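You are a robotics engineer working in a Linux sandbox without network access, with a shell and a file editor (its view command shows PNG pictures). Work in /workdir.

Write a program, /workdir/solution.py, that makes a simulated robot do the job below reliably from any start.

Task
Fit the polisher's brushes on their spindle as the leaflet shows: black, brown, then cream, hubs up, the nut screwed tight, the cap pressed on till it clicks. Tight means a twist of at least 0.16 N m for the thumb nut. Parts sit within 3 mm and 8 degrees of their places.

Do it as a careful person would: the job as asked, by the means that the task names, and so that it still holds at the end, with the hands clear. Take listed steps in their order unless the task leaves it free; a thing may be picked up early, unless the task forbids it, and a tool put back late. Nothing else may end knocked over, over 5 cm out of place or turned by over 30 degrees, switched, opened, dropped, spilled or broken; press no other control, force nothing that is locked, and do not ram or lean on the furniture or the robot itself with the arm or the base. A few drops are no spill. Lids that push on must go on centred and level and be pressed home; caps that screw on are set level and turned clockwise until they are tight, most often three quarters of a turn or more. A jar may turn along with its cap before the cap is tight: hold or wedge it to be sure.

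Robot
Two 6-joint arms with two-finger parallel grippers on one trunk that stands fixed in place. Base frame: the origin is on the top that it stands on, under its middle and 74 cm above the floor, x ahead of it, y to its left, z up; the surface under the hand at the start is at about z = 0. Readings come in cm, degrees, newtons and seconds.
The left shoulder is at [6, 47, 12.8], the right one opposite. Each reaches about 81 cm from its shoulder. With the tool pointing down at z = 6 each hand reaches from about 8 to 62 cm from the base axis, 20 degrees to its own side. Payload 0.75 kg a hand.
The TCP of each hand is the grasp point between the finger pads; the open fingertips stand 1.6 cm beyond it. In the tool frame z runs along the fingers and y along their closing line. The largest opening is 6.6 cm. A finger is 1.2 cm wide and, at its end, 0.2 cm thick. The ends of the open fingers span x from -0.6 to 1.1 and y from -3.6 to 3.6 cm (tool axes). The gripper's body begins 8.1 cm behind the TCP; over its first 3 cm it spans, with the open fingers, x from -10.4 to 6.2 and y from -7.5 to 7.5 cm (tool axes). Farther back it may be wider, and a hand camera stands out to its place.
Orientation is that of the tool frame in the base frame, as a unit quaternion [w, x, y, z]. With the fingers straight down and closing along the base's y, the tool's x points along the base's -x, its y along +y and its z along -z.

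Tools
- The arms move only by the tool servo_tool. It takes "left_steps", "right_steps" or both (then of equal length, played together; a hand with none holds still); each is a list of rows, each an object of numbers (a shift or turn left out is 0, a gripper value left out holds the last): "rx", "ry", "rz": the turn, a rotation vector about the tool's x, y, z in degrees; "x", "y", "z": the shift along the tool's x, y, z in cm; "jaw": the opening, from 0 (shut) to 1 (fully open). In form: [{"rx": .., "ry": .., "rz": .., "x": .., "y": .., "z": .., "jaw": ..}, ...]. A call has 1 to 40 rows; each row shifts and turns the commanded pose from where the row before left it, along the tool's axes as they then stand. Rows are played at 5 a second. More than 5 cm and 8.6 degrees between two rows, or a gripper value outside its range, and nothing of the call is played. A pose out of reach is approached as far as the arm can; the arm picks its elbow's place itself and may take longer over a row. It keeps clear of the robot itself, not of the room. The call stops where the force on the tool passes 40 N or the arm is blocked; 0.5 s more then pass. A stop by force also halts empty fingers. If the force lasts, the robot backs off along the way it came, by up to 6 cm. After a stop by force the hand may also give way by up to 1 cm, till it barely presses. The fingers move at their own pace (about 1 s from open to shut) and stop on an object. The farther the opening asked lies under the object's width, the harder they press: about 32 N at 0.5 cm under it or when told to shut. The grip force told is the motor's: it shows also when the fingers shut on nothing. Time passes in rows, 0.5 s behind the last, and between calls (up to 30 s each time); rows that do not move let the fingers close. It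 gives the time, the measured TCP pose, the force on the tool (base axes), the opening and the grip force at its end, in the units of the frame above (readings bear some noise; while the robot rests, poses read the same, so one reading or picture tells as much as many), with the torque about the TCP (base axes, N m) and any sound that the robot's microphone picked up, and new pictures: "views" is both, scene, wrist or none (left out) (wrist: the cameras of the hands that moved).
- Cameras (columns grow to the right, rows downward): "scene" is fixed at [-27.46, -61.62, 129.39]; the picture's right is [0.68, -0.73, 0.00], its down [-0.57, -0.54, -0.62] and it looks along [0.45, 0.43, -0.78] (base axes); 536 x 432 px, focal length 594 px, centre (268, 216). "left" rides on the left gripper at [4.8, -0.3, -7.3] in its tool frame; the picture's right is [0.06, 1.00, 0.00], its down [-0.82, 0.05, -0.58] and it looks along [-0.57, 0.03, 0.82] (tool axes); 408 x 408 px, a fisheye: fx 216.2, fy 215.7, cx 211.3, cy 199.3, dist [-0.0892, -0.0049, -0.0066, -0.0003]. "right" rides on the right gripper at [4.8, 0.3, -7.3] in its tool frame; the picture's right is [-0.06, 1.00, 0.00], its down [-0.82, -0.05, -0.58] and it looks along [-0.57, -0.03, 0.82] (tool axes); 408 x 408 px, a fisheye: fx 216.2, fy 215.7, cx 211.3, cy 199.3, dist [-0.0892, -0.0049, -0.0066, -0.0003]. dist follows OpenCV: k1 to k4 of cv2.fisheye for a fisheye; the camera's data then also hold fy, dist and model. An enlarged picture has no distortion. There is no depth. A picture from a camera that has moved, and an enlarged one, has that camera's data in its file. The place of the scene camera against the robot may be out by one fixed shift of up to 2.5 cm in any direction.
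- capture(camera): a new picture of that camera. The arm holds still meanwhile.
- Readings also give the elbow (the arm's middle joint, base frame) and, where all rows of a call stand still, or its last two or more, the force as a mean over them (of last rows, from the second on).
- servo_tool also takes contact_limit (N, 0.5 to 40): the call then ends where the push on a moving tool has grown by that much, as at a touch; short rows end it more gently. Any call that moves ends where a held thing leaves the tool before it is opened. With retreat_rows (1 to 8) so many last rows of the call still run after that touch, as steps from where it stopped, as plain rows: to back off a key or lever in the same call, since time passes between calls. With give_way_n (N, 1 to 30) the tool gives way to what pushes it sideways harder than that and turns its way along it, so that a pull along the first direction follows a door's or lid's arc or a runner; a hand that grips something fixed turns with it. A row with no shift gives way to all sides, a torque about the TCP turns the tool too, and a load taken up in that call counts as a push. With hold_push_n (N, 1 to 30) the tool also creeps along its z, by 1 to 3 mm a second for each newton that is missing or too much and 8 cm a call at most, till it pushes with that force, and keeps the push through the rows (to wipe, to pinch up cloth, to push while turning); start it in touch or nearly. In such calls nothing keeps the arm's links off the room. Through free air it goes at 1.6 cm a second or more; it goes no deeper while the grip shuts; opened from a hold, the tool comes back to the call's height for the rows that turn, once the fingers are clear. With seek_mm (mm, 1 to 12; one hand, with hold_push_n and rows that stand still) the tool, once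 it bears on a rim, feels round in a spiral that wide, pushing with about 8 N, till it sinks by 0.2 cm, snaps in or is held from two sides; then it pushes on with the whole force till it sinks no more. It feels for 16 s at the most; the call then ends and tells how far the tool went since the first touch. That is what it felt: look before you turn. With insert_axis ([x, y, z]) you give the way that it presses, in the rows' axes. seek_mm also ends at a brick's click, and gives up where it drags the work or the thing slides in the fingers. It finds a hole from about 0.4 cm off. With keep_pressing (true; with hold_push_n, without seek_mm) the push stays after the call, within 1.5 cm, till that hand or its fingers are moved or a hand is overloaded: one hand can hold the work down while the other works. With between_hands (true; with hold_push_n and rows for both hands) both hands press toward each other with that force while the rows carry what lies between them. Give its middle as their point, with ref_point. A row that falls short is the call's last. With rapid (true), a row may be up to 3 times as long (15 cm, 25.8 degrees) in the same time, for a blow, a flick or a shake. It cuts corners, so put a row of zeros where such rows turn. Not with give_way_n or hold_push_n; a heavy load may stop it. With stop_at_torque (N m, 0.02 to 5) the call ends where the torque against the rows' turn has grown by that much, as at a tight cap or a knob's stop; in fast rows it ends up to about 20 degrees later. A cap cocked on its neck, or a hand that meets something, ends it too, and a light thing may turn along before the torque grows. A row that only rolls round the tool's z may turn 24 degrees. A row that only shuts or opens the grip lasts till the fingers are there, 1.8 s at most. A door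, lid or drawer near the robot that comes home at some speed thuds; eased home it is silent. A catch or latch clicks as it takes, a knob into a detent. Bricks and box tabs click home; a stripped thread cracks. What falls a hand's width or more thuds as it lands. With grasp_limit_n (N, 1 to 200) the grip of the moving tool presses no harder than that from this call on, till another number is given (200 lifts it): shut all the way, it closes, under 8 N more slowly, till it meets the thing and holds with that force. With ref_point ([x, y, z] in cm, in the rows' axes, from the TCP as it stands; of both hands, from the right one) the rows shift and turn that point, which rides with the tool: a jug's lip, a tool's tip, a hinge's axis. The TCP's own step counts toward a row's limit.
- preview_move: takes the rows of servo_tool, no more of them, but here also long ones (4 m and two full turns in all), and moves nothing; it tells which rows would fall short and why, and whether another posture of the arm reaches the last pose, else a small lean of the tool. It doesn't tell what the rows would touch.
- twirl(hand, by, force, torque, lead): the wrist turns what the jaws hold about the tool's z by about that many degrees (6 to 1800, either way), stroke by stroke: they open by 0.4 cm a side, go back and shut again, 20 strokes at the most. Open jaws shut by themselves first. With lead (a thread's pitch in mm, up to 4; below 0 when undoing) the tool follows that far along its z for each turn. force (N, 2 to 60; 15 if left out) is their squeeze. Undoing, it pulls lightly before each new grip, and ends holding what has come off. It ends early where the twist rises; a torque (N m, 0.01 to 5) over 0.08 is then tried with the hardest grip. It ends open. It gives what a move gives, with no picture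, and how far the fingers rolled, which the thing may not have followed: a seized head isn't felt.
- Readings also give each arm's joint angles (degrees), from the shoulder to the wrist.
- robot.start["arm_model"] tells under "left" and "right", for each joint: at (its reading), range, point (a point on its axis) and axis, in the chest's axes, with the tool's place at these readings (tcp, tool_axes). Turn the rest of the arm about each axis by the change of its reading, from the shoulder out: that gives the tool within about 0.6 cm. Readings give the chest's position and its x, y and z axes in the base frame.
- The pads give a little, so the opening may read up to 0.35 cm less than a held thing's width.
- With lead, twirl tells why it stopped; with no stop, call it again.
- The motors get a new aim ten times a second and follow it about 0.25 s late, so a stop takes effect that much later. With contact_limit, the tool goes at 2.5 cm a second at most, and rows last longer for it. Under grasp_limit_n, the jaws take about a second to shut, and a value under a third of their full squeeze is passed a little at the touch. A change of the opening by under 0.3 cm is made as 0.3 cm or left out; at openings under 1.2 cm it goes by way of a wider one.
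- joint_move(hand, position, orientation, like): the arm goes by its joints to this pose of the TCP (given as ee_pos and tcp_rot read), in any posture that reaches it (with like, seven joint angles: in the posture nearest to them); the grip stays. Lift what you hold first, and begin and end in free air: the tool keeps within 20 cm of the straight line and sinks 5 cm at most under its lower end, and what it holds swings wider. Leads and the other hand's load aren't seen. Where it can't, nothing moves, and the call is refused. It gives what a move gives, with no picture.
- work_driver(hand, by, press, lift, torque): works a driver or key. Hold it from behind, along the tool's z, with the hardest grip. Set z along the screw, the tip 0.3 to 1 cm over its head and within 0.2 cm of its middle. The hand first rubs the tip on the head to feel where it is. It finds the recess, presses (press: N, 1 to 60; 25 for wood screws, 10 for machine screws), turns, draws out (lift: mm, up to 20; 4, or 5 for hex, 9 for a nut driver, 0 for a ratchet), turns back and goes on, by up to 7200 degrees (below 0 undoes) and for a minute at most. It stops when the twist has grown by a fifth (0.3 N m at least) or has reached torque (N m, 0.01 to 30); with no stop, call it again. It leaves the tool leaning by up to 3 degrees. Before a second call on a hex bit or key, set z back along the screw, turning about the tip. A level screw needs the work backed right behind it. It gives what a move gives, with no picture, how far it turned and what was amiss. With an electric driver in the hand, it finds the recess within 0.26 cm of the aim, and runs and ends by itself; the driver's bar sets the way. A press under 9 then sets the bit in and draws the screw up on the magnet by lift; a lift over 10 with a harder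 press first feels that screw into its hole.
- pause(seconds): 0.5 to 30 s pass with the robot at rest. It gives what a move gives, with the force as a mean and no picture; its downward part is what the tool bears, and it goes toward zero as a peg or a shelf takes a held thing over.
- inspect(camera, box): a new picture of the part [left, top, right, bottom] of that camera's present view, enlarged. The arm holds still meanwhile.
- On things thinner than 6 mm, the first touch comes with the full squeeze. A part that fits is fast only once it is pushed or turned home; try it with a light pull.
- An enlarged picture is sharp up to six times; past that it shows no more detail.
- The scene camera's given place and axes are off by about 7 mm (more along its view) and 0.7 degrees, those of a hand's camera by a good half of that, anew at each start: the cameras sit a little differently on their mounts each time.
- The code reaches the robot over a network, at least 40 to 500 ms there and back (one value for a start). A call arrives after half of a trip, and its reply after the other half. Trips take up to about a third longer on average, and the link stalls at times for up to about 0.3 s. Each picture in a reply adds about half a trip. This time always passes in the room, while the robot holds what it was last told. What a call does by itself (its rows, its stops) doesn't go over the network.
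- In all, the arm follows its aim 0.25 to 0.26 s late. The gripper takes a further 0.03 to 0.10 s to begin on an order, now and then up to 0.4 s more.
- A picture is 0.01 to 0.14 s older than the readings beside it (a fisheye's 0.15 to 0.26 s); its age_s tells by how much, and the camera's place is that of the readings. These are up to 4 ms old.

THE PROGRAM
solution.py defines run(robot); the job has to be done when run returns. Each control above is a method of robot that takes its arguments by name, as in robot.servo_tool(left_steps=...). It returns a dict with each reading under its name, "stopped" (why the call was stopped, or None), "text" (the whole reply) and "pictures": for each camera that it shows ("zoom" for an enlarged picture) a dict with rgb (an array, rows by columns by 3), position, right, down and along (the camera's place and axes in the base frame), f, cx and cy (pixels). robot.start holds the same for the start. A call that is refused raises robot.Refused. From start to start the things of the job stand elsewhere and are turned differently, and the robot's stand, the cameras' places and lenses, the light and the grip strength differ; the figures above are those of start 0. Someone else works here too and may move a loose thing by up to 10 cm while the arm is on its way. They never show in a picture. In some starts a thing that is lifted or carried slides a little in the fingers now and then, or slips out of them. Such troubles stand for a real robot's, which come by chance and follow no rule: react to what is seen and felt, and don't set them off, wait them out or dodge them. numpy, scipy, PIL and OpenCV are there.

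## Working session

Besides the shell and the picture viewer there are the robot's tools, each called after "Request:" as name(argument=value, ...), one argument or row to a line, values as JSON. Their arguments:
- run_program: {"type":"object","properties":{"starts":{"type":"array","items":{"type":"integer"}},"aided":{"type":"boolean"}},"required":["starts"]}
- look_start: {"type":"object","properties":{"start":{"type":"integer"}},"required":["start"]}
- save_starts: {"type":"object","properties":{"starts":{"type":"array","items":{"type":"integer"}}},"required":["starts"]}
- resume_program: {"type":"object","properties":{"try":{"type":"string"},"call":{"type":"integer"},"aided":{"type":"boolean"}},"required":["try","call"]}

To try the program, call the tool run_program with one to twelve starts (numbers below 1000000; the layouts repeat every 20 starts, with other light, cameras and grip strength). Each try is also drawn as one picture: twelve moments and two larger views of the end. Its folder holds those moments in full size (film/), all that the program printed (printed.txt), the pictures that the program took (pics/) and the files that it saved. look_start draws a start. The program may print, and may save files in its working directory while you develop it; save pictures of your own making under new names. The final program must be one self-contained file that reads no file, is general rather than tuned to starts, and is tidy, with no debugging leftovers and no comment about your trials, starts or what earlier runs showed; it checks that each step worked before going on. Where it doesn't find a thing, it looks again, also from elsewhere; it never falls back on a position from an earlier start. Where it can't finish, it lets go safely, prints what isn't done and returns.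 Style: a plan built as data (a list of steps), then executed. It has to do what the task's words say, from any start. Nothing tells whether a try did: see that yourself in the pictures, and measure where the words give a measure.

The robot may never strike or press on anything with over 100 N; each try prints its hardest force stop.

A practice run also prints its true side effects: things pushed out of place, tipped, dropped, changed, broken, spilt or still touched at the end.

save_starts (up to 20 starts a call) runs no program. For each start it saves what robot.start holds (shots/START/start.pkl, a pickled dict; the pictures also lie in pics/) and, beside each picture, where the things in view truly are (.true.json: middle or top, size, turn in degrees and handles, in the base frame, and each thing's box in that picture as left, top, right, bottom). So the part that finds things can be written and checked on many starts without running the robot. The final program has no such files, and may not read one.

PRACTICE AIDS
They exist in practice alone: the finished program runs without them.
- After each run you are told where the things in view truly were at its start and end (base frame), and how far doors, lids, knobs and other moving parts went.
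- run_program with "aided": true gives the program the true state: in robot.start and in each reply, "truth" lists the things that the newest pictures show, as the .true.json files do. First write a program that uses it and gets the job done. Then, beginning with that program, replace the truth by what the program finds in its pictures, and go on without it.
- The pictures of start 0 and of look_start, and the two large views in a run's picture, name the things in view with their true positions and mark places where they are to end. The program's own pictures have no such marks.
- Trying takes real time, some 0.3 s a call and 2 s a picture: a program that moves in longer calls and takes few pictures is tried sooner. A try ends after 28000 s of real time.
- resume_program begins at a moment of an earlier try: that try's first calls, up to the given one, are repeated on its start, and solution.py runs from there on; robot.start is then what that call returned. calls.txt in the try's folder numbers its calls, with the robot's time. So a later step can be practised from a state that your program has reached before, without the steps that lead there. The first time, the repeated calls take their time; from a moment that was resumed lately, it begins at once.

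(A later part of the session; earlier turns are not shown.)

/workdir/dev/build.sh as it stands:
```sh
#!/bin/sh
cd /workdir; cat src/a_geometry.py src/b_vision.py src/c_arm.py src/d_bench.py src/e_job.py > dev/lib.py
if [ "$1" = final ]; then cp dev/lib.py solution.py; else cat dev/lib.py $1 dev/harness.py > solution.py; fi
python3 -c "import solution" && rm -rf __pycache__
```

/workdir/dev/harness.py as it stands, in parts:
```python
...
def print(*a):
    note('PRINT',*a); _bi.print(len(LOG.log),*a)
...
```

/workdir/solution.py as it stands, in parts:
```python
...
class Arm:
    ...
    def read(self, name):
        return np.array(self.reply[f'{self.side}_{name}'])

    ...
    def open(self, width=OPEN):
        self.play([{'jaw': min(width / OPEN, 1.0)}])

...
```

```bash
cd /workdir && cat src/e_job.py
```

```text
# ---------------------------------------------------------------- the job

# Where a hand looks at the table: bearing, reach and height, then the tool's swing, lean and sideways tilt.
SURVEY = ((20, 32, 31, 25, -5, 0), (-10, 42, 30, -30, 5, 12), (-35, 24, 31, 10, -10, -12), (-45, 40, 30, 35, 0, 0),
          (-60, 38, 30, -10, 15, -15), (-80, 28, 33, -35, -5, 10), (-85, 38, 30, 30, -8, 0))
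SECOND_SURVEY = ((35, 26, 33, -20, -10, 0), (0, 30, 33, 20, 0, 0), (-20, 44, 31, 20, 10, 0), (-30, 32, 33, -25, -5, 0),
                 (-55, 28, 33, 25, -10, 0), (-65, 44, 31, -25, 0, 0), (-100, 26, 33, 15, -10, 0))
FITTING_LEANS = (30, 25, 35, 20)
CARRYING_LEANS = (20, 30, 10, 40, 0, 50, -10, -20, -30)
# Where a part is tried on the tip, along and across the arm.
SEARCH = 0.15 * np.array([(0, 0), (0, 0), (1, 0), (-1, 0), (0, 1), (0, -1), (2, 0), (-2, 0), (1, 1), (-1, -1),
                          (1, -1), (-1, 1), (3, 0), (-3, 0)])
TWISTS = (0, 3, -3, 7, -7, 11, -11, 15, -15, 20, -20, 25, -25, 30)
RESTS = {BEARING: 18.5, NUT: 19.9, CAP: 20.9}      # where the round parts come to rest before they are driven home
NUT_SEAT = 19.0
CLEAR = 0.3                                        # from this quality on, a fit is believed
PATIENCE = 3                                       # so often the whole table is searched for a part
TIGHT = 0.28                                       # N m beyond the joints' friction: well over what is asked


class Job:
    def __init__(self, robot):
        self.robot = robot
        self.arms = [Arm(robot, side) for side in SHOULDER]
        self.main = None
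        self.bench = Bench()
        self.views, self.sightings, self.groups = [], [], []
        self.carrier = self.load = None     # the arm that has a part in its fingers, and that part
        self.held = None                    # the part's pose in the tool's axes
        self.on_trial = None                # the part that may be on the spindle, but hasn't been seen in its place
        self.yaw = 0.0                      # the turn that it is to have on the spindle
        self.blocked = []                   # the grasps that have failed, as poses of the tool
        self.offsets = itertools.cycle((0, 14, -14, 7, -7))     # so that a second look is from elsewhere

    # ---- finding things

    def use(self, arm):
        """Clears the way for this arm, whose hand is empty, and takes it up into free air."""
        for other in self.arms:
            if other is not arm:
                other.park()
        arm.rise()
        arm.anchor(arm.aim)

    def tour(self, arm, stations):
        self.use(arm)
        arm.open()
        outward, views = np.sign(SHOULDER[arm.side][1]), []
        for angle, reach, height, swing, lean, tilt in stations:
            pose = arm.facing(arm.place_at(angle, reach, height), outward * swing, lean) @ turn(0, math.radians(outward * tilt))
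            arm.travel(arm.nearest(pose))
            views.append(arm.look())
        return views

    def survey(self):
        """Finds the parts and the spindle, and from these sightings the errors of both arms."""
        bench = self.bench
        for stations in (SURVEY, SECOND_SURVEY):
            for arm in self.arms:
                self.views += self.tour(arm, stations)
                arm.clear = finger_mask([view for view in self.views if view.arm is arm])
            for tolerance, kinds in ((9.0, [k for k in KINDS if STACK.count(k) < 2]), (3.0, KINDS), (1.2, KINDS)):
                bench.bare[:] = False
                self.sightings = [sighting for view in self.views for sighting in bench.sight(view)]
                self.groups = [group for kind in kinds
                               for group in agreeing(self.sightings, kind, max(STACK.count(kind), 1), tolerance)]
                calibrate(self.arms, self.views, self.groups)
            if len(self.groups) > len(STACK):
                break
        plates = agreeing(self.sightings, PLATE, 1, 1.2)
        if not plates:
            raise Trouble('the spindle was not found')
        place, members = plates[0]
        turns = np.array([heading_of(fit_standing(sighting.view, PLATE, place)) for sighting in members])
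        middle = turns[abs(wrap(turns[:, None] - turns, 180)).sum(1).argmin()]
        bench.spindle = shift(place) @ turn(2, math.radians(middle + np.median(wrap(turns - middle, 180))))
        self.main = min(self.arms, key=lambda arm: distance(SHOULDER[arm.side], place))

    def locate_tip(self):
        """Measures the spindle's tip from where the hand will work on it."""
        arm, bench = self.main, self.bench
        self.use(arm)
        arm.open()
        views = []
        for swing in next(self.offsets) + np.array([-45, -20, 0, 20, 45]):
            arm.travel(arm.facing(apply(bench.spindle, (TIP.height + 3.0) * UP), swing, 30))
            views.append(arm.close_up(apply(bench.spindle, (TIP.height - 1.5) * UP), 3.0))
        for reach in (1.5, 0.3):
            fits = [(view, *fit_tip(view, bench.spindle[:3, 3], reach)) for view in views]
            sightings = [Sighting(view, TIP, view.ray(tip)) for view, tip, quality in fits if quality > CLEAR]
            groups = agreeing(sightings, TIP, 1, 0.8)
            if not groups or len(groups[0][1]) < 3:
                raise Trouble("the spindle's tip was not seen clearly")
            bench.spindle[:3, 3] = calibrate(self.arms, self.views + views, self.groups + groups)[-1]
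        bench.take_stock(self.sightings)
        bench.map_walls()

    def circle_round(self, place):
        """Takes a hand's camera round a place, and yields its arm at each stop."""
        offset = next(self.offsets)
        for arm in sorted(self.arms, key=lambda arm: distance(SHOULDER[arm.side], place) - 12 * (arm is self.main)):
            self.use(arm)
            arm.open()
            stops = 0
            for stops, pose in enumerate(self.bench.viewpoints(arm, place, offset), 1):
                arm.travel(pose)
                yield arm
            if stops > 1:
                return

    def examine(self, place, reach, parts):
        """Looks closely whether one of these parts lies within reach of a place, and how."""
        views = [arm.close_up(place + UP, 8.0) for arm in self.circle_round(place)]
        if len(views) < 2:
            return
        pose, quality, part = max(((*fit_fallen(views, part.kind, place, reach), part) for part in parts), key=lambda result: result[1])
        if pose[2, 2] < 0 and part.kind not in ONE_WAY_UP:
            pose = flipped(part.kind, pose)
        taken = [self.bench.spindle[:3, 3]] + [other.place for other in self.bench.others()]
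        if (quality > CLEAR * (1.15 if part.kind in BRUSHES else 1.55)
                and all(distance(pose[:3, 3], other) > 1.0 for other in taken)):
            part.pose, part.found = shift(pose[:3, 3]) if tilt_of(pose) < LEVEL / 2 else pose, True

    def hiding_places(self):
        """Where missing parts may be: round where they were, elsewhere on the table, or on top of something."""
        bench, views = self.bench, []
        for part in bench.missing():
            if part.pose is not None and not part.found:
                views += [bench.scan(arm.look()) for arm in self.circle_round(part.place)]
                yield from bench.strangers(views)
        for stations in (SURVEY, SECOND_SURVEY):
            for arm in sorted(self.arms, key=lambda arm: arm is not self.main):
                views += [bench.scan(view) for view in self.tour(arm, stations)]
                yield from bench.strangers(views)
            yield from bench.perches()

    def search(self, patience=1):
        """Looks for the missing parts, unless each has been sought that often in vain."""
        if all(part.sought >= patience for part in self.bench.missing()):
            return
        tried = []
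        for place, reach, parts in self.hiding_places():
            parts = [part for part in parts if not part.found]
            if parts and all(np.linalg.norm(place - other) > 1.5 for other in tried):
                tried.append(place)
                self.examine(place, reach, parts)
            if not self.bench.missing():
                return
        for part in self.bench.missing():
            part.sought += 1

    def find(self, kind):
        """The loose parts of this kind, first the one that lies nearest to the spindle."""
        for patience in (1, PATIENCE):
            self.search(patience)
            parts = [part for part in self.bench.others() if part.kind is kind]
            if parts:
                return sorted(parts, key=lambda part: distance(part.place, self.bench.spindle[:3, 3]))
        raise Trouble(f'the {kind.name} was not found')

    # ---- taking parts up and putting them down

    def choose(self, arm, part, grips, margins=MARGINS):
        """The best grasp among these grips that isn't like one that has failed; None if there is none."""
        grips = [(tool, pose) for tool, pose in grips if not any(
            distance(tool[:3, 3], other[:3, 3]) < 2 and np.linalg.norm(angle_between(tool, other)) < 15 for other in self.blocked)]
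        grasps = self.bench.grasps(arm, part.kind, grips, self.bench.others(part), self.bench.stack, margins)
        return next((grasp for grasp in itertools.islice(grasps, 12) if arm.allows(grasp.way)), None)

    def pick(self, arm, part, grasp):
        kind, (near, back) = part.kind, approach(grasp.pose, grasp.away)
        self.use(arm)
        arm.open(opening_for(kind, grasp.held))
        arm.come_down_to(back)
        self.bench.scan(arm.look())
        if tilt_of(grasp.part) < LEVEL:
            view = arm.close_up(apply(grasp.part, (kind.height - 0.5) * UP), kind.grip / 2 + 1.6)
        else:
            view = arm.close_up(apply(grasp.part, kind.height / 2 * UP), kind.radius + 1.6)
        pose, quality = fit_close(view, kind, grasp.part)
        self.blocked.append(grasp.pose)
        if not part.found or quality < 1.3 * CLEAR:
            part.found = False
            raise Trouble(f'the {kind.name} is not where it was')
        goal = shift(pose[:3, 3] - grasp.part[:3, 3]) @ grasp.pose
        part.pose, part.found = pose, False
        try:
            arm.move(approach(goal, grasp.away)[0])
            arm.settle(shift(grasp.away) @ goal, 0.15, 3)
            if arm.settle(goal, 0.2, 2) > 0.45:
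                raise Trouble(f'the fingers did not get down round the {kind.name}')
            self.blocked.pop()
            self.take(arm, part, pose)
        except Trouble:
            arm.open(opening_for(kind, grasp.held))
            raise
        finally:
            arm.move(near, 1.0)
            arm.move(back)
        if by_faces(self.held):
            arm.shut(30)
            arm.cruise = CRUISE + kind.radius
        self.check_hold()

    def take(self, arm, part, pose):
        """Shuts the fingers on a part; on its faces only lightly, as it has yet to swing in line with them."""
        faces = by_faces(inv(arm.pose()) @ pose)
        arm.shut(8 if faces else 15 if part.kind is CAP else 30)
        self.carrier, self.load, self.held = arm, part, gripped(part.kind, inv(arm.pose()) @ pose)
        if not faces:
            self.check_hold()

    def holding(self):
        return self.carrier.holds(width_of(self.load.kind, self.held))

    def check_hold(self):
        if not self.holding():
            raise Trouble(f'the {self.load.kind.name} is not in the fingers')

    def held_pose(self):
        return self.carrier.pose() @ self.held

    def measure_held(self):
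        """Looks how the part lies in the fingers. Tells whether it was seen clearly."""
        arm, kind = self.carrier, self.load.kind
        self.check_hold()
        view = arm.close_up(apply(self.held_pose(), (kind.height - 0.4) * UP), kind.grip / 2 + 1.0)
        pose, quality = fit_held(view, kind, self.held_pose(), arm.pose()[:3, 1])
        if quality > 1.3 * CLEAR:
            self.held = inv(arm.pose()) @ pose
        return quality > 1.3 * CLEAR

    def release(self):
        self.carrier.open(opening_for(self.load.kind, self.held))
        self.carrier.cruise = CRUISE
        self.carrier = self.load = None

    def put_down(self, spot, grasp):
        """Sets the held part on the table, as nearly upright as the gripper can lean."""
        arm, part, goal = self.carrier, self.load, shift(0.5 * UP) @ grasp.pose
        arm.come_down_to(approach(grasp.pose, grasp.away)[1])
        if not by_faces(self.held) and self.measure_held():
            goal = resting(part.kind, self.held, spot, heading_of(grasp.pose, 1) - 90)
        arm.move(shift(2.5 * UP) @ goal)
        arm.settle(shift(0.8 * UP) @ goal, 0.2, 2)
        arm.move(goal, 0.5, free=False)
        self.check_hold()
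        part.pose, part.found = shift(spot), tilt_of(self.held_pose()) < LEVEL
        self.release()
        for pose in approach(goal, grasp.away):
            arm.move(pose)

    def spots_for(self, arm, part, held):
        """Where this arm can put a part down, and how: within the main hand's reach if that can be done."""
        bench, kind, others = self.bench, part.kind, self.bench.others(part)
        for taker in (self.main, arm):
            for spot in bench.free_spots(kind, others, (arm, taker))[:40]:
                if any(bench.grasps(taker, kind, grips_on(taker, kind, shift(spot), FITTING_LEANS[:1]), others, STACK, (1.2,))):
                    tools = [resting(kind, held, spot, bearing(arm.side, spot) + swing) for swing in SWINGS]
                    release = self.choose(arm, part, [(tool, tool @ held) for tool in tools], MARGINS[:2])
                    if release:
                        yield spot, release

    def free_hand(self):
        """After a mishap, lets go of what a hand still holds: on the spindle if it is there, else on the table."""
        arm, part = self.carrier, self.load
        if arm is None:
            return
        if self.threaded():
            return self.let_go()
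        if self.holding():
            for spot, release in self.spots_for(arm, part, self.held):
                return self.put_down(spot, release)
            raise Trouble(f'there is no room to put the {part.kind.name} down')
        part.pose = self.held_pose()
        if distance(part.place, self.bench.spindle[:3, 3]) < 4 and part.pose[2, 3] > TIP.height - 1:
            self.on_trial = part
        self.release()

    def relocate(self, part):
        """Moves a part to where the main hand can take it, or at least out of the stack's way, and rights it if need be."""
        def awkwardness(choice):
            arm, grasp = choice
            return tilt_of(resting(part.kind, grasp.held, 0 * UP, 0) @ grasp.held) - 10 * (arm is self.main)

        choices = [(arm, self.choose(arm, part, grips_on(arm, part.kind, part.pose, CARRYING_LEANS))) for arm in self.arms]
        for arm, grasp in sorted((choice for choice in choices if choice[1]), key=awkwardness):
            for spot, release in self.spots_for(arm, part, grasp.held):
                self.pick(arm, part, grasp)
                return self.put_down(spot, release)
        part.found = False
        raise Trouble(f'no hand can get at the {part.kind.name}')

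    def arrange(self):
        """Moves aside the parts that the growing stack would hem in."""
        bench = self.bench
        for index, kind in list(enumerate(STACK))[2:]:
            parts = self.find(kind)
            part = parts[min(STACK[:index].count(kind), len(parts) - 1)]
            others = [other for other in bench.others(part) if other.kind in STACK[index:]]
            grips = grips_on(self.main, kind, part.pose, FITTING_LEANS)
            if (distance(part.place, bench.spindle[:3, 3]) < 14 + kind.radius
                    and not any(bench.grasps(self.main, kind, grips, others, STACK[:index], MARGINS[1:2]))):
                self.relocate(part)

    # ---- the spindle

    def on_spindle(self, height, twist=0.0, offset=(0.0, 0.0)):
        """The tool's pose that has the held part's foot at this height on the spindle."""
        place = self.bench.spindle[:3, 3]
        outward = turn(2, math.radians(bearing(self.main.side, place)))
        return shift(place + apply(outward, (*offset, height))) @ turn(2, math.radians(self.yaw + twist)) @ inv(self.held)

    def held_height(self):
        return self.held_pose()[2, 3]

    def threaded(self):
        """Whether the held part has the spindle in its bore."""
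        pose = self.held_pose()
        return distance(pose[:3, 3], self.bench.spindle[:3, 3]) < 0.5 and pose[2, 3] < TIP.height - 0.35 and pose[2, 2] > 0.97

    def sink(self, height, twist=0.0, offset=(0.0, 0.0), force=6.0, wiggle=0.0):
        """Lowers the held part step by step, pushing up to force where it stops. Tells whether it got to that height."""
        push = 0.0
        while push <= force:
            before, wiggle = self.held_height(), -wiggle
            if before < height:
                return True
            self.main.move(self.on_spindle(before - 0.35, twist + wiggle * (push > 0), offset), 0.5, free=False, push=push)
            push = push + 3.0 if self.held_height() > before - 0.12 else max(push - 3.0, 0.0)
        return False

    def aim(self):
        """Measures the held part and chooses its turn on the spindle, with the hand leaning away from its shoulder."""
        if not self.measure_held() or not -5 < slant_of(self.held) < 54:
            raise Trouble(f'the {self.load.kind.name} lies askew in the fingers')
        self.yaw = bearing(self.main.side, self.bench.spindle[:3, 3]) - heading_of(inv(self.held), 2)
        if self.load.kind.hexagon:
            self.yaw += wrap(heading_of(self.bench.spindle) - self.yaw, 60)

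    def enter(self):
        """Gets the held part over the spindle's tip."""
        arm = self.main
        for offset in SEARCH:
            self.aim()
            arm.settle(self.on_spindle(TIP.height + 0.35, 0.0, offset), 0.07, 6)
            if self.sink(TIP.height - 0.3, 0.0, offset) and self.sink(TIP.height - 0.7, force=15.0, wiggle=4.0):
                if self.measure_held() and self.threaded():
                    return
            arm.move(self.on_spindle(TIP.height + 0.8, 0.0, offset), 0.5, free=False)
        raise Trouble(f'the {self.load.kind.name} does not go over the tip')

    def key(self):
        """Gets the held part's bore onto the shaft's six-sided length, and lowers it as far as the hand can follow."""
        arm, kind, seat = self.main, self.load.kind, seat_of(self.bench.stack)
        arm.move(self.on_spindle(HEXAGON_TOP + 0.4), 1.0, free=False)
        for twist in TWISTS:
            if self.sink(HEXAGON_TOP - 0.55, twist):
                lean = math.degrees(math.acos(-self.on_spindle(seat)[2, 2]))
                lowest = TIP.height - np.interp(lean, (20, 30), (8.3, 10.3)) - kind.level
                if self.held_height() > max(seat, lowest) + 0.4:
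                    arm.move(self.on_spindle(max(seat, lowest) + 0.15, twist), 1.0, free=False)
                return
        raise Trouble(f'the {kind.name} does not go onto the six-sided shaft')

    def let_go(self):
        arm = self.main
        arm.relax()
        self.release()
        arm.move(arm.pose() @ shift(-5.0 * UP))

    def hover(self, swing=0.0):
        """Brings the main hand, open, to just above the spindle."""
        arm = self.main
        self.use(arm)
        arm.open()
        arm.come_down_to(arm.facing(apply(self.bench.spindle, (TIP.height + 3.0) * UP), swing + next(self.offsets), 25))

    def height_on_spindle(self, kind, rest):
        """How high the foot of such a part is on the spindle, by the main hand's camera; None if there is none."""
        place, floor = self.bench.spindle[:3, 3], rest - (0.45 if kind.hexagon else 0.9)
        for low, high in ((rest - 0.8, rest + 0.8), (max(floor, HEXAGON_TOP - 1.0), TIP.height)):
            view = self.main.close_up(place + ((low + high) / 2 + kind.height - 0.5) * UP, kind.grip / 2 + (high - low + 1.5) / 2)
            height, quality = fit_height(view, kind, place, low, high)
            if height > floor and quality > CLEAR * (0.9 if height < rest + 0.45 else 1.3):
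                return height
        return None

    def fetch(self, part):
        """Brings a part from the table to above the spindle's tip."""
        arm, kind = self.main, part.kind
        for _ in range(6):
            upright = part.found and tilt_of(part.pose) < LEVEL
            grasp = upright and self.choose(arm, part, grips_on(arm, kind, part.pose, FITTING_LEANS), MARGINS[:2])
            if grasp:
                self.pick(arm, part, grasp)
                above = apply(self.bench.spindle, (TIP.height + 2.0 + kind.level) * UP)
                return arm.come_down_to(arm.facing(above, 0, slant_of(self.held)))
            if part.found:
                self.relocate(part)
            self.search()
        raise Trouble(f'the {kind.name} cannot be brought within reach')

    def retake(self, part, height):
        """Takes a part again that has stuck on the spindle."""
        arm, place = self.main, apply(self.bench.spindle, height * UP)
        grasp = arm.facing(place + part.kind.level * UP, 0, FITTING_LEANS[0])
        if height + part.kind.level < TIP.height - 10:
            raise Trouble(f'the {part.kind.name} is stuck too low on the spindle')
        arm.open(opening_for(part.kind))
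        arm.move(grasp @ shift(-4.0 * UP))
        arm.settle(grasp, 0.15, 3)
        self.take(arm, part, shift(place))
        self.aim()

    def fit(self, kind):
        """Takes the next part as far as its place on the spindle, from wherever it is now."""
        arm, bench = self.main, self.bench
        rest, height = RESTS.get(kind, seat_of(bench.stack)), None
        highest = TIP.height - 0.6 if kind is BEARING else rest + 0.45
        if self.on_trial and self.on_trial.kind is kind:
            self.hover()
            height = self.height_on_spindle(kind, rest)
            if height is None:
                self.search(PATIENCE)
                if not self.on_trial.found:
                    raise Trouble(f'the {kind.name} was seen neither on the spindle nor on the table')
        if height is None or height > highest:
            if height is None:
                self.on_trial = None
                self.fetch(self.find(kind)[0])
                self.on_trial = self.load
            else:
                self.retake(self.on_trial, height)
            if not self.threaded():
                self.enter()
            if kind.hexagon:
                self.key()
            else:
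                self.sink(rest + 0.05, force=12.0 if kind is BEARING else 6.0, wiggle=4.0)
            self.let_go()
            height = self.height_on_spindle(kind, rest)
        if height is None or height > highest:
            raise Trouble(f'the {kind.name} is not in its place')
        bench.loose.remove(self.on_trial)
        bench.stack.append(kind)
        self.on_trial = None

    def press(self, height, opening, swing, most, done=lambda: False):
        """Presses with the fingertips on the top of the stack, ever harder, till done says so or with the most force."""
        def fingertips(level):
            return arm.facing(apply(self.bench.spindle, level * UP), swing, 20, FINGERTIP)

        arm = self.main
        arm.move(fingertips(TIP.height + 2.5))
        arm.open(opening)
        arm.settle(fingertips(max(TIP.height, height) + 0.8), 0.08)
        arm.settle(fingertips(height + 0.4), 0.08, 3)
        arm.move(fingertips(height), free=False)
        force, level = 8, apply(arm.pose(), FINGERTIP)[2]
        try:
            while force <= most and not done():
                arm.steer(arm.solve(fingertips(level))[None], free=False, push=force)
                before, level = level, apply(arm.pose(), FINGERTIP)[2]
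                force += 4 * (level > before - 0.25)
        except Stopped:
            pass
        arm.move(fingertips(TIP.height + 2.5), 1.0, free=False)
        arm.open()
        arm.move(arm.pose() @ shift(-2.0 * UP))

    def seat_bearing(self):
        seat, height = seat_of(self.bench.stack[:-1]), TIP.height
        self.hover()
        for swing, most, tolerance in ((0, 32, 0.05), (45, 36, 0.1), (-45, 40, 0.2), (0, 44, 0.25)):
            height = self.height_on_spindle(BEARING, min(height, RESTS[BEARING]))
            if height is None:
                raise Trouble('the bearing was not seen on the spindle')
            self.press(height + BEARING.height, 1.5, swing, most)
            if (self.height_on_spindle(BEARING, seat) or TIP.height) < seat + tolerance:
                return
        raise Trouble('the bearing does not go home')

    def turn_nut(self, frictions):
        """Turns the nut one stroke on, the hand swinging round the spindle. Tells whether it has got tight."""
        arm, place, swings = self.main, apply(self.bench.spindle, 20.05 * UP), np.linspace(56, -56, 15)
        if arm.settle(arm.facing(place, swings[0], 20), 0.18) > 0.35:
            raise Trouble('the fingers did not get round the nut')
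        try:
            arm.shut(40)
            if not arm.holds(NUT.grip):
                raise Trouble('the nut is not in the fingers')
            with contextlib.suppress(Stopped):
                arm.steer(arm.solve(arm.facing(place, swings[1:], 20)), free=False, stop_at_torque=0.2)
            swing, tight = wrap(heading_of(arm.pose(), 2) - bearing(arm.side, place), 360), False
            if swing < -45:
                frictions.append(arm.read('torque')[2])
            for step in range(1, 8) if swing >= -45 else ():
                arm.move(arm.facing(place, swing - 3 * step, 20), free=False)
                tight = arm.read('torque')[2] > np.median(frictions) + TIGHT
                if tight:
                    break
        finally:
            arm.relax()
            arm.open(opening_for(NUT))
        arm.steer(arm.solve(arm.facing(place, np.r_[swing, swings[swings > swing][::-1]], 20)))
        return tight

    def tighten(self):
        arm, frictions = self.main, [0.15]
        self.hover(40)
        arm.open(opening_for(NUT))
        arm.move(arm.facing(apply(self.bench.spindle, (TIP.height + 1.2) * UP), 56, 20))
        if not any(self.turn_nut(frictions) for _ in range(32)):
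            raise Trouble('the nut does not get tight')
        arm.move(arm.pose() @ shift(-5.0 * UP))
        if (self.height_on_spindle(NUT, NUT_SEAT) or TIP.height) > NUT_SEAT + 0.25:
            raise Trouble('the nut is not down on the bearing')

    def click_cap(self):
        def clicked():
            return any('snap' in sound for sound in self.main.sounds[heard:])

        self.hover()
        height, heard = self.height_on_spindle(CAP, RESTS[CAP]), len(self.main.sounds)
        if height is None:
            raise Trouble('the cap was not seen on the spindle')
        self.press(height + CAP.height, 0.0, 0, 44, clicked)
        if not clicked():
            raise Trouble('the cap did not click')

    def withdraw(self):
        for arm in self.arms:
            arm.open()
            arm.park()

    def attempt(self, step, *arguments, tries=8):
        """Does a step, after a mishap anew. Tells whether it got done."""
        for _ in range(tries):
            try:
                self.free_hand()
                step(self, *arguments)
                return True
            except (Trouble, self.robot.Refused) as trouble:
                print(f'Mishap: {trouble}.')
        return False


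PLAN = [
    ('survey the table', Job.survey),
    ("locate the spindle's tip", Job.locate_tip),
    ('move aside what lies too near the spindle', Job.arrange),
    ('fit the lower flange', Job.fit, FLANGE),
    ('fit the black brush', Job.fit, BLACK),
    ('fit the lower spacer', Job.fit, SPACER),
    ('fit the brown brush', Job.fit, BROWN),
    ('fit the upper spacer', Job.fit, SPACER),
    ('fit the cream brush', Job.fit, CREAM),
    ('fit the upper flange', Job.fit, FLANGE),
    ('fit the bearing', Job.fit, BEARING),
    ('press the bearing home', Job.seat_bearing),
    ('set the thumb nut on', Job.fit, NUT),
    ('screw the thumb nut tight', Job.tighten),
    ('set the cap on', Job.fit, CAP),
    ('press the cap till it clicks', Job.click_cap),
]


def run(robot):
    job = Job(robot)
    for index, (_, *step) in enumerate(PLAN):
        if not job.attempt(*step):
            print('Not done: ' + '; '.join(name for name, *_ in PLAN[index:]) + '.')
            break
    else:
        print('All steps are done.')
    job.attempt(Job.withdraw)
```

```bash
cd /workdir && sh dev/build.sh final && awk 'length>120{print FILENAME": "FNR": "length}' src/*.py | wc -l && awk 'length>120{print FILENAME":"FNR": "$0}' src/*.py; python3 - <<'E'
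import ast,re,collections
s=open('/workdir/solution.py').read()
t=ast.parse(s)
names=collections.Counter(re.findall(r'[A-Za-z_]\w*',s))
for n in ast.walk(t):
    if isinstance(n,(ast.FunctionDef,ast.ClassDef)) and names[n.name]<2: print('unused def',n.name)
    if isinstance(n,ast.Name) and isinstance(n.ctx,ast.Store) and names[n.id]<2: print('unused name',n.id)
    if isinstance(n,ast.Attribute) and isinstance(n.ctx,ast.Store) and names[n.attr]<2: print('unused attr',n.attr)
    if isinstance(n,ast.FunctionDef):
        loads={m.id for m in ast.walk(n) if isinstance(m,ast.Name) and isinstance(m.ctx,ast.Load)}
        stores={m.id for m in ast.walk(n) if isinstance(m,ast.Name) and isinstance(m.ctx,ast.Store)}|{a.arg for a in n.args.args}
        for x in stores-loads-{'_','self'}: print('unused local',n.name,x)
E
cat dev/harness.py; cat dev/sum.py
```

```text
40
src/b_vision.py:126:     depth = cv2.GaussianBlur(cv2.distanceTransform(solid.astype(np.uint8), cv2.DIST_L2, cv2.DIST_MASK_PRECISE), (0, 0), 1)
src/b_vision.py:162:     return np.concatenate([pieces(np.linspace(middle - way, middle + way, 7)) for middle, way in zip(middles, 0.95 * along)])
src/b_vision.py:168:     return np.concatenate([pieces(side * across + np.linspace(bottom, top, count + 1)[:, None] * UP) for side in (1, -1)])
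src/b_vision.py:177:         return np.concatenate([rim(0.4, top), rim(0.5, top - 0.2, eye), flanks(0.5, 19.3, 21.4, eye), rim(0.5, 19.0, eye)])
src/b_vision.py:183:         edges += [rim(1.236, face), rim(0.785, face)] * (kind is BEARING) + [rim(1.88, face)] * (kind in BRUSHES and face < top)
src/b_vision.py:190:     hidden = [(np.hypot(probes[..., 0], probes[..., 1]) < radius - 0.01) & (bottom < probes[..., 2]) & (probes[..., 2] < end)
src/b_vision.py:197:     reach = max(blur * view.focal[0] / np.linalg.norm(poses[0, :3, 3] + edges.mean((0, 1)) @ poses[0, :3, :3].T - view.pose[:3, 3]), 1.0)
src/b_vision.py:199:     ends = view.project(edges.reshape(-1, 3) @ poses[:, :3, :3].transpose(0, 2, 1) + poses[:, None, :3, 3]).astype(np.float32)
src/b_vision.py:209:     """Of the poses up to so many moves away, those that suit the pictures better than their neighbours, the best first."""
src/b_vision.py:290:     """The pose of a part in the fingers, from a guess, and how well it fits. It may have swung about their closing line."""
src/b_vision.py:292:         return [*moves_toward(eye_of(view, pose), kind, size), swing_move(closing @ pose[:3, :3], kind.height, 2 * size / kind.grip)]
src/b_vision.py:295:     pose = fit([look_of(view, kind, pose, hub_only=True)], pose, moves(0.08), 0.08, (2, 12, 1, round(3.5 * kind.grip)), 6)[0]
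src/c_arm.py:9: # How far the readings may be out: the joints (degrees), the arm's base and the camera (cm), the camera's axes (degrees).
src/c_arm.py:95:                                                orientation=np.roll(Rotation.from_matrix(aim[:3, :3]).as_quat(), 1).tolist(),
src/c_arm.py:102:             stopped = self.reply['stopped'] or ('a pose is out of reach' if 'out of reach' in self.reply['text'] else '')
src/c_arm.py:151:         poses = shift(shares[:, None] * max(self.cruise - grip[2], 0.0) * UP) @ outward @ turn(1, -shares * back) @ local
src/c_arm.py:165:         self.steer(np.vstack([joint_line(self.joints(), self.solve(poses[-1])), self.solve(poses[-2::-1]), self.solve(pose)]))
src/d_bench.py:89:     for heading, lean, roll in itertools.product(heading_of(pose, 2) + np.arange(0, 360, 10), range(-40, 56, 5), (0, 1, -1)):
src/d_bench.py:100:         choices = sorted(itertools.product(SWINGS, leans), key=lambda choice: abs(choice[0]) + 4 * abs(choice[1] - leans[0]))
src/d_bench.py:182:     """A loose part, its pose when last seen, whether it is known to be there still, and how often it was sought in vain."""
src/d_bench.py:211:             (radius, seat_of(stack[:k]) + bottom, seat_of(stack[:k]) + top) for k, kind in enumerate(stack) for radius, bottom, top in drums(kind)]
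src/d_bench.py:241:         """What these views show on the table that nothing known explains, as (place, reach, the parts that it may be)."""
src/d_bench.py:251:         labels, count = ndimage.label(ndimage.binary_opening(strange & (self.heights(0.3, [], []) < 0), np.ones((3, 3))))
src/d_bench.py:256:             misfits = {part: misfit(part.kind, shade) for part in self.missing() if 0.1 < area / (math.pi * part.kind.radius ** 2) < 4}
src/d_bench.py:271:         tops += [(apply(part.pose, drums(part.kind)[0][2] * UP), part.kind.radius) for part in self.others() if part.kind in BRUSHES]
src/d_bench.py:277:         for place, radius in [(part.place, part.kind.radius) for part in self.others()] + [(self.spindle[:3, 3], PLATE.radius)]:
src/d_bench.py:324:         """Up to three poses at cruising height from which the hand's camera has a free view of a place, from different sides."""
src/d_bench.py:327:         for swing, slope, lean in itertools.product(offset + np.array([0, 60, -60, 30, -30, 90, -90, 120, -120]), (25, 40, 10), (0, 15, 30)):
src/e_job.py:51:             pose = arm.facing(arm.place_at(angle, reach, height), outward * swing, lean) @ turn(0, math.radians(outward * tilt))
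src/e_job.py:117:         pose, quality, part = max(((*fit_fallen(views, part.kind, place, reach), part) for part in parts), key=lambda result: result[1])
src/e_job.py:167:             distance(tool[:3, 3], other[:3, 3]) < 2 and np.linalg.norm(angle_between(tool, other)) < 15 for other in self.blocked)]
src/e_job.py:259:                 if any(bench.grasps(taker, kind, grips_on(taker, kind, shift(spot), FITTING_LEANS[:1]), others, STACK, (1.2,))):
src/e_job.py:282:         """Moves a part to where the main hand can take it, or at least out of the stack's way, and rights it if need be."""
src/e_job.py:287:         choices = [(arm, self.choose(arm, part, grips_on(arm, part.kind, part.pose, CARRYING_LEANS))) for arm in self.arms]
src/e_job.py:313:         return shift(place + apply(outward, (*offset, height))) @ turn(2, math.radians(self.yaw + twist)) @ inv(self.held)
src/e_job.py:321:         return distance(pose[:3, 3], self.bench.spindle[:3, 3]) < 0.5 and pose[2, 3] < TIP.height - 0.35 and pose[2, 2] > 0.97
src/e_job.py:324:         """Lowers the held part step by step, pushing up to force where it stops. Tells whether it got to that height."""
src/e_job.py:330:             self.main.move(self.on_spindle(before - 0.35, twist + wiggle * (push > 0), offset), 0.5, free=False, push=push)
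src/e_job.py:384:             view = self.main.close_up(place + ((low + high) / 2 + kind.height - 0.5) * UP, kind.grip / 2 + (high - low + 1.5) / 2)
src/e_job.py:451:         """Presses with the fingertips on the top of the stack, ever harder, till done says so or with the most force."""
unused def run
unused local fit arm


# ---- dev harness (not part of the final program)
import pickle as _pk, time as _tm, traceback as _tb, builtins as _bi, zlib as _zl
_F=None
def note(*a):
    _bi.print(f'[{len(LOG.log)}]',*a,file=_F,flush=True)
def print(*a):
    note('PRINT',*a); _bi.print(len(LOG.log),*a)
class _Logged:
    def __init__(s, r): s._r=r; s.start=r.start; s.Refused=r.Refused; s.log=[]; s.notes=[]; s.truth=[]
    def __getattr__(s, n):
        f=getattr(s._r,n)
        def g(**k):
            r=f(**k); s.log.append((n,k,r))
            if r.get('pictures'): s.truth=r.get('truth') or []
            if r.get('stopped') or r.get('heard') or 'out of reach' in r['text'] and n!='preview_move': note('   !',n,r.get('stopped'),r.get('heard'),r['text'][-150:] if 'out of reach' in r['text'] else '')
            if 'left the tool' in str(r.get('stopped')) or 'thud' in str(r.get('heard')):
                s.pause(seconds=1.0); T=s.capture(camera='scene').get('truth') or []; 
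                note('   AFTERDROP',[(t['name'],t['centre'],t['yaw'],t['tilt']) for t in T if t['tilt']>6 or (t['foot_top_z'][0]>.15 and not _onsp(t,T))])
            return r
        return g
def _onsp(t,T): return JOB.bench.spindle is not None and distance(t['centre'],JOB.bench.spindle[:3,3])<1.2
def _r(x): return np.round(x,2)
def _tr(kind,p):
    T=[t for t in LOG.truth if (kind.name.split()[-1] in t['name'] and (kind is FLANGE)==('flange' in t['name']))]
    if not T: return None
    t=min(T,key=lambda t:np.linalg.norm(np.array(t['centre'])-p-kind.height/2*UP)); return t['centre'],t['yaw'],t['tilt']
def _wrapm(cls,name,post=None,pre=None):
    f=getattr(cls,name)
    def g(self,*a,**k):
        if pre: pre(self,*a,**k)
        r=f(self,*a,**k)
        if post: post(self,r,*a,**k)
        return r
    setattr(cls,name,g)
def _wrapf(name,post):
    f=globals()[name]
    def g(*a,**k):
        r=f(*a,**k); post(r,*a,**k); return r
    globals()[name]=g
def _keep(what,view,kind,guess,res,**k):
    LOG.notes.append(dict(what=what,call=len(LOG.log),pose=view.pose.copy(),kind=kind.name,guess=guess,res=res,truth=LOG.truth,**k))
def _tilt(p): return round(tilt_of(p),1)
_wrapf('fit_close',lambda r,v,k,p:(_keep('close',v,k,p,r[0],q=r[1]),note('  close',k.name,_r(p[:3,3]),'->',_r(r[0][:3,3]),'tilt',_tilt(p),'q',_r(r[1]),_tr(k,r[0][:3,3]))))
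_wrapf('fit_held',lambda r,v,k,p,c,*a:(_keep('held',v,k,p,r[0],q=r[1],closing=c,tool=v.arm.pose()),note('  held',k.name,'d',_r((r[0]-p)[:3,3]),'at',_r(r[0][:3,3]),'tilt',_tilt(r[0]),'yaw',round(heading_of(r[0])%60,1),'q',_r(r[1]),_tr(k,r[0][:3,3]))))
_wrapf('fit_tip',lambda r,v,p,b:(_keep('tip',v,TIP,p.copy(),r[0],q=r[1]),note('  tip',_r(r[0]),'q',_r(r[1]))))
_wrapf('fit_height',lambda r,v,k,p,lo,hi:(_keep('height',v,k,p.copy(),r[0],q=r[1],lo=lo,hi=hi),note('  height',k.name,round((lo+hi)/2,2),'->',_r(r[0]),'q',_r(r[1]),_tr(k,p+r[0]*UP))))
_wrapm(Job,'locate_tip',lambda j,r:note('spindle',_r(j.bench.spindle[:3,3]),round(heading_of(j.bench.spindle),1),j.main.side,round(distance(SHOULDER[j.main.side],j.bench.spindle[:3,3]),1),[_r(a.errors) for a in j.arms]))
_wrapm(Job,'survey',lambda j,r:note('survey',len(j.views),[(m[0].kind.name,len(m)) for p,m in j.groups],_r(j.bench.spindle[:3,3])))
_wrapm(Job,'pick',pre=lambda j,a,p,g:note('pick',p.kind.name,a.side,_r(p.place),'lean',round(slant_of(inv(g.pose))),'slant',round(slant_of(inv(g.pose)@g.part)),'swing',round(wrap(heading_of(g.pose,2 if by_faces(g.held) else 1)-90*(not by_faces(g.held))-bearing(a.side,p.place),360)),'FACES'*int(by_faces(g.held))))
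_wrapm(Job,'put_down',pre=lambda j,s,g:note('put',j.load.kind.name,j.carrier.side,_r(s)))
_wrapm(Job,'tour',pre=lambda j,a,st:note('tour',a.side,len(st),[p.kind.name for p in j.bench.loose if not p.found]))
_wrapm(Job,'take',lambda j,r,a,p,*x:note('  take',_r(a.read('gripper_width')),_r(a.read('gripper_force')),'in tool',_r(apply(j.held,p.kind.level*UP)),a.read('wrist_force')))
def _sunk(j,r,h,twist=0,offset=(0,0),**k):
    p=(j.main.pose()@j.held)[:3,3]-j.bench.spindle[:3,3]; note('  sink',round(h,2),twist,_r(offset),r,_r(apply(turn(2,-math.radians(bearing(j.main.side,j.bench.spindle[:3,3]))),p)),j.main.read('wrist_force'))
_wrapm(Job,'sink',_sunk)
_wrapm(Arm,'settle',lambda a,r,*x,**k:note('    settle',_r(r)))
_wrapm(Arm,'relax',pre=lambda a:note('    relax',_r(apply(a.pose(),GRIP)),'swing',round(wrap(heading_of(a.pose(),2)-bearing(a.side,apply(a.pose(),GRIP)),360)),a.read('wrist_force'),a.read('torque')))
_wrapm(Arm,'steer',lambda a,r,*x,**k:(k.get('push') or 0)>7 and note('    push',k['push'],_r(apply(a.pose(),FINGERTIP)),a.read('wrist_force')))
def _setjob(j,r):
    global JOB; JOB=j
_wrapm(Job,'__init__',pre=_setjob)
def _fallen(r,views,k,p,reach):
    c=apply(r[0],k.height/2*UP); LOG.notes.append(dict(what='fallen',call=len(LOG.log),poses=[v.pose.copy() for v in views],kind=k.name,guess=p,reach=reach,res=r[0],q=r[1],truth=LOG.truth))
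    note('  fallen',k.name,_r(p),_r(reach),len(views),'->',_r(c),'tilt',_tilt(r[0]),'head',round(heading_of(r[0],2)),'q',_r(r[1]),_tr(k,c-k.height/2*UP))
_wrapf('fit_fallen',_fallen)
_wrapm(Bench,'strangers',lambda b,r,v:note('  strangers',len(v),[(_r(p[:2]),round(x,1),[q.kind.name for q in ps]) for p,x,ps in r]))
PLAN=[(n,getattr(Job,f.__name__),*a) for n,f,*a in PLAN]
_run=run
def run(robot):
    np.set_printoptions(precision=2,suppress=True,linewidth=250)
    global LOG,_F
    LOG=_Logged(robot); t=_tm.process_time(); _F=open('notes.txt','w')
    try: _run(LOG)
    except Exception: note(_tb.format_exc()); _bi.print(_tb.format_exc()[-500:])
    finally:
        _pk.dump((robot.start,LOG.log,LOG.notes),open('log.pkl','wb')); _bi.print('cpu',round(_tm.process_time()-t),'calls',len(LOG.log))
import sys,glob,re
for d in sorted(glob.glob(f'runs/{int(sys.argv[1]):03d}_start*'),key=lambda d:int(d.split('start')[1])):
    try: L=open(d+'/notes.txt').read().split('\n')
    except: continue
    ent=[];key=[];push=[];cur=None;tw=''
    for l in L:
        m=re.search(r'pick (\w+)',l)
        if m: cur=m.group(1)
        if ' sink 21.2 ' in l and 'False' in l: ent.append(cur[:3])
        if ' sink 17.35 ' in l and 'False' in l: key.append(cur[:3])
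        m=re.search(r'push (\d+)',l)
        if m: 
            if not push or int(m.group(1))<push[-1]: push.append(0)
            push[-1]=int(m.group(1))
    cnt=lambda x:' '.join(f'{k}{x.count(k)}' for k in dict.fromkeys(x))
    i=[k for k,l in enumerate(L) if 'pick cap' in l]
    rl=[l for l in L[:i[-1]] if 'relax' in l][-4:] if i else []
    print(d.split('_')[1],'| entry',cnt(ent),'| key',cnt(key),'| push',push,'| twist',[l.split()[-1].strip(']') for l in rl],'|',[l for l in L if 'PRINT' in l][-1][:60] if any('PRINT' in l for l in L) else L[-3:])
    for l in L:
        if 'AFTERDROP' in l and '[]' not in l or ' ! ' in l and 'force' in l: print('     ',l[:200])
```

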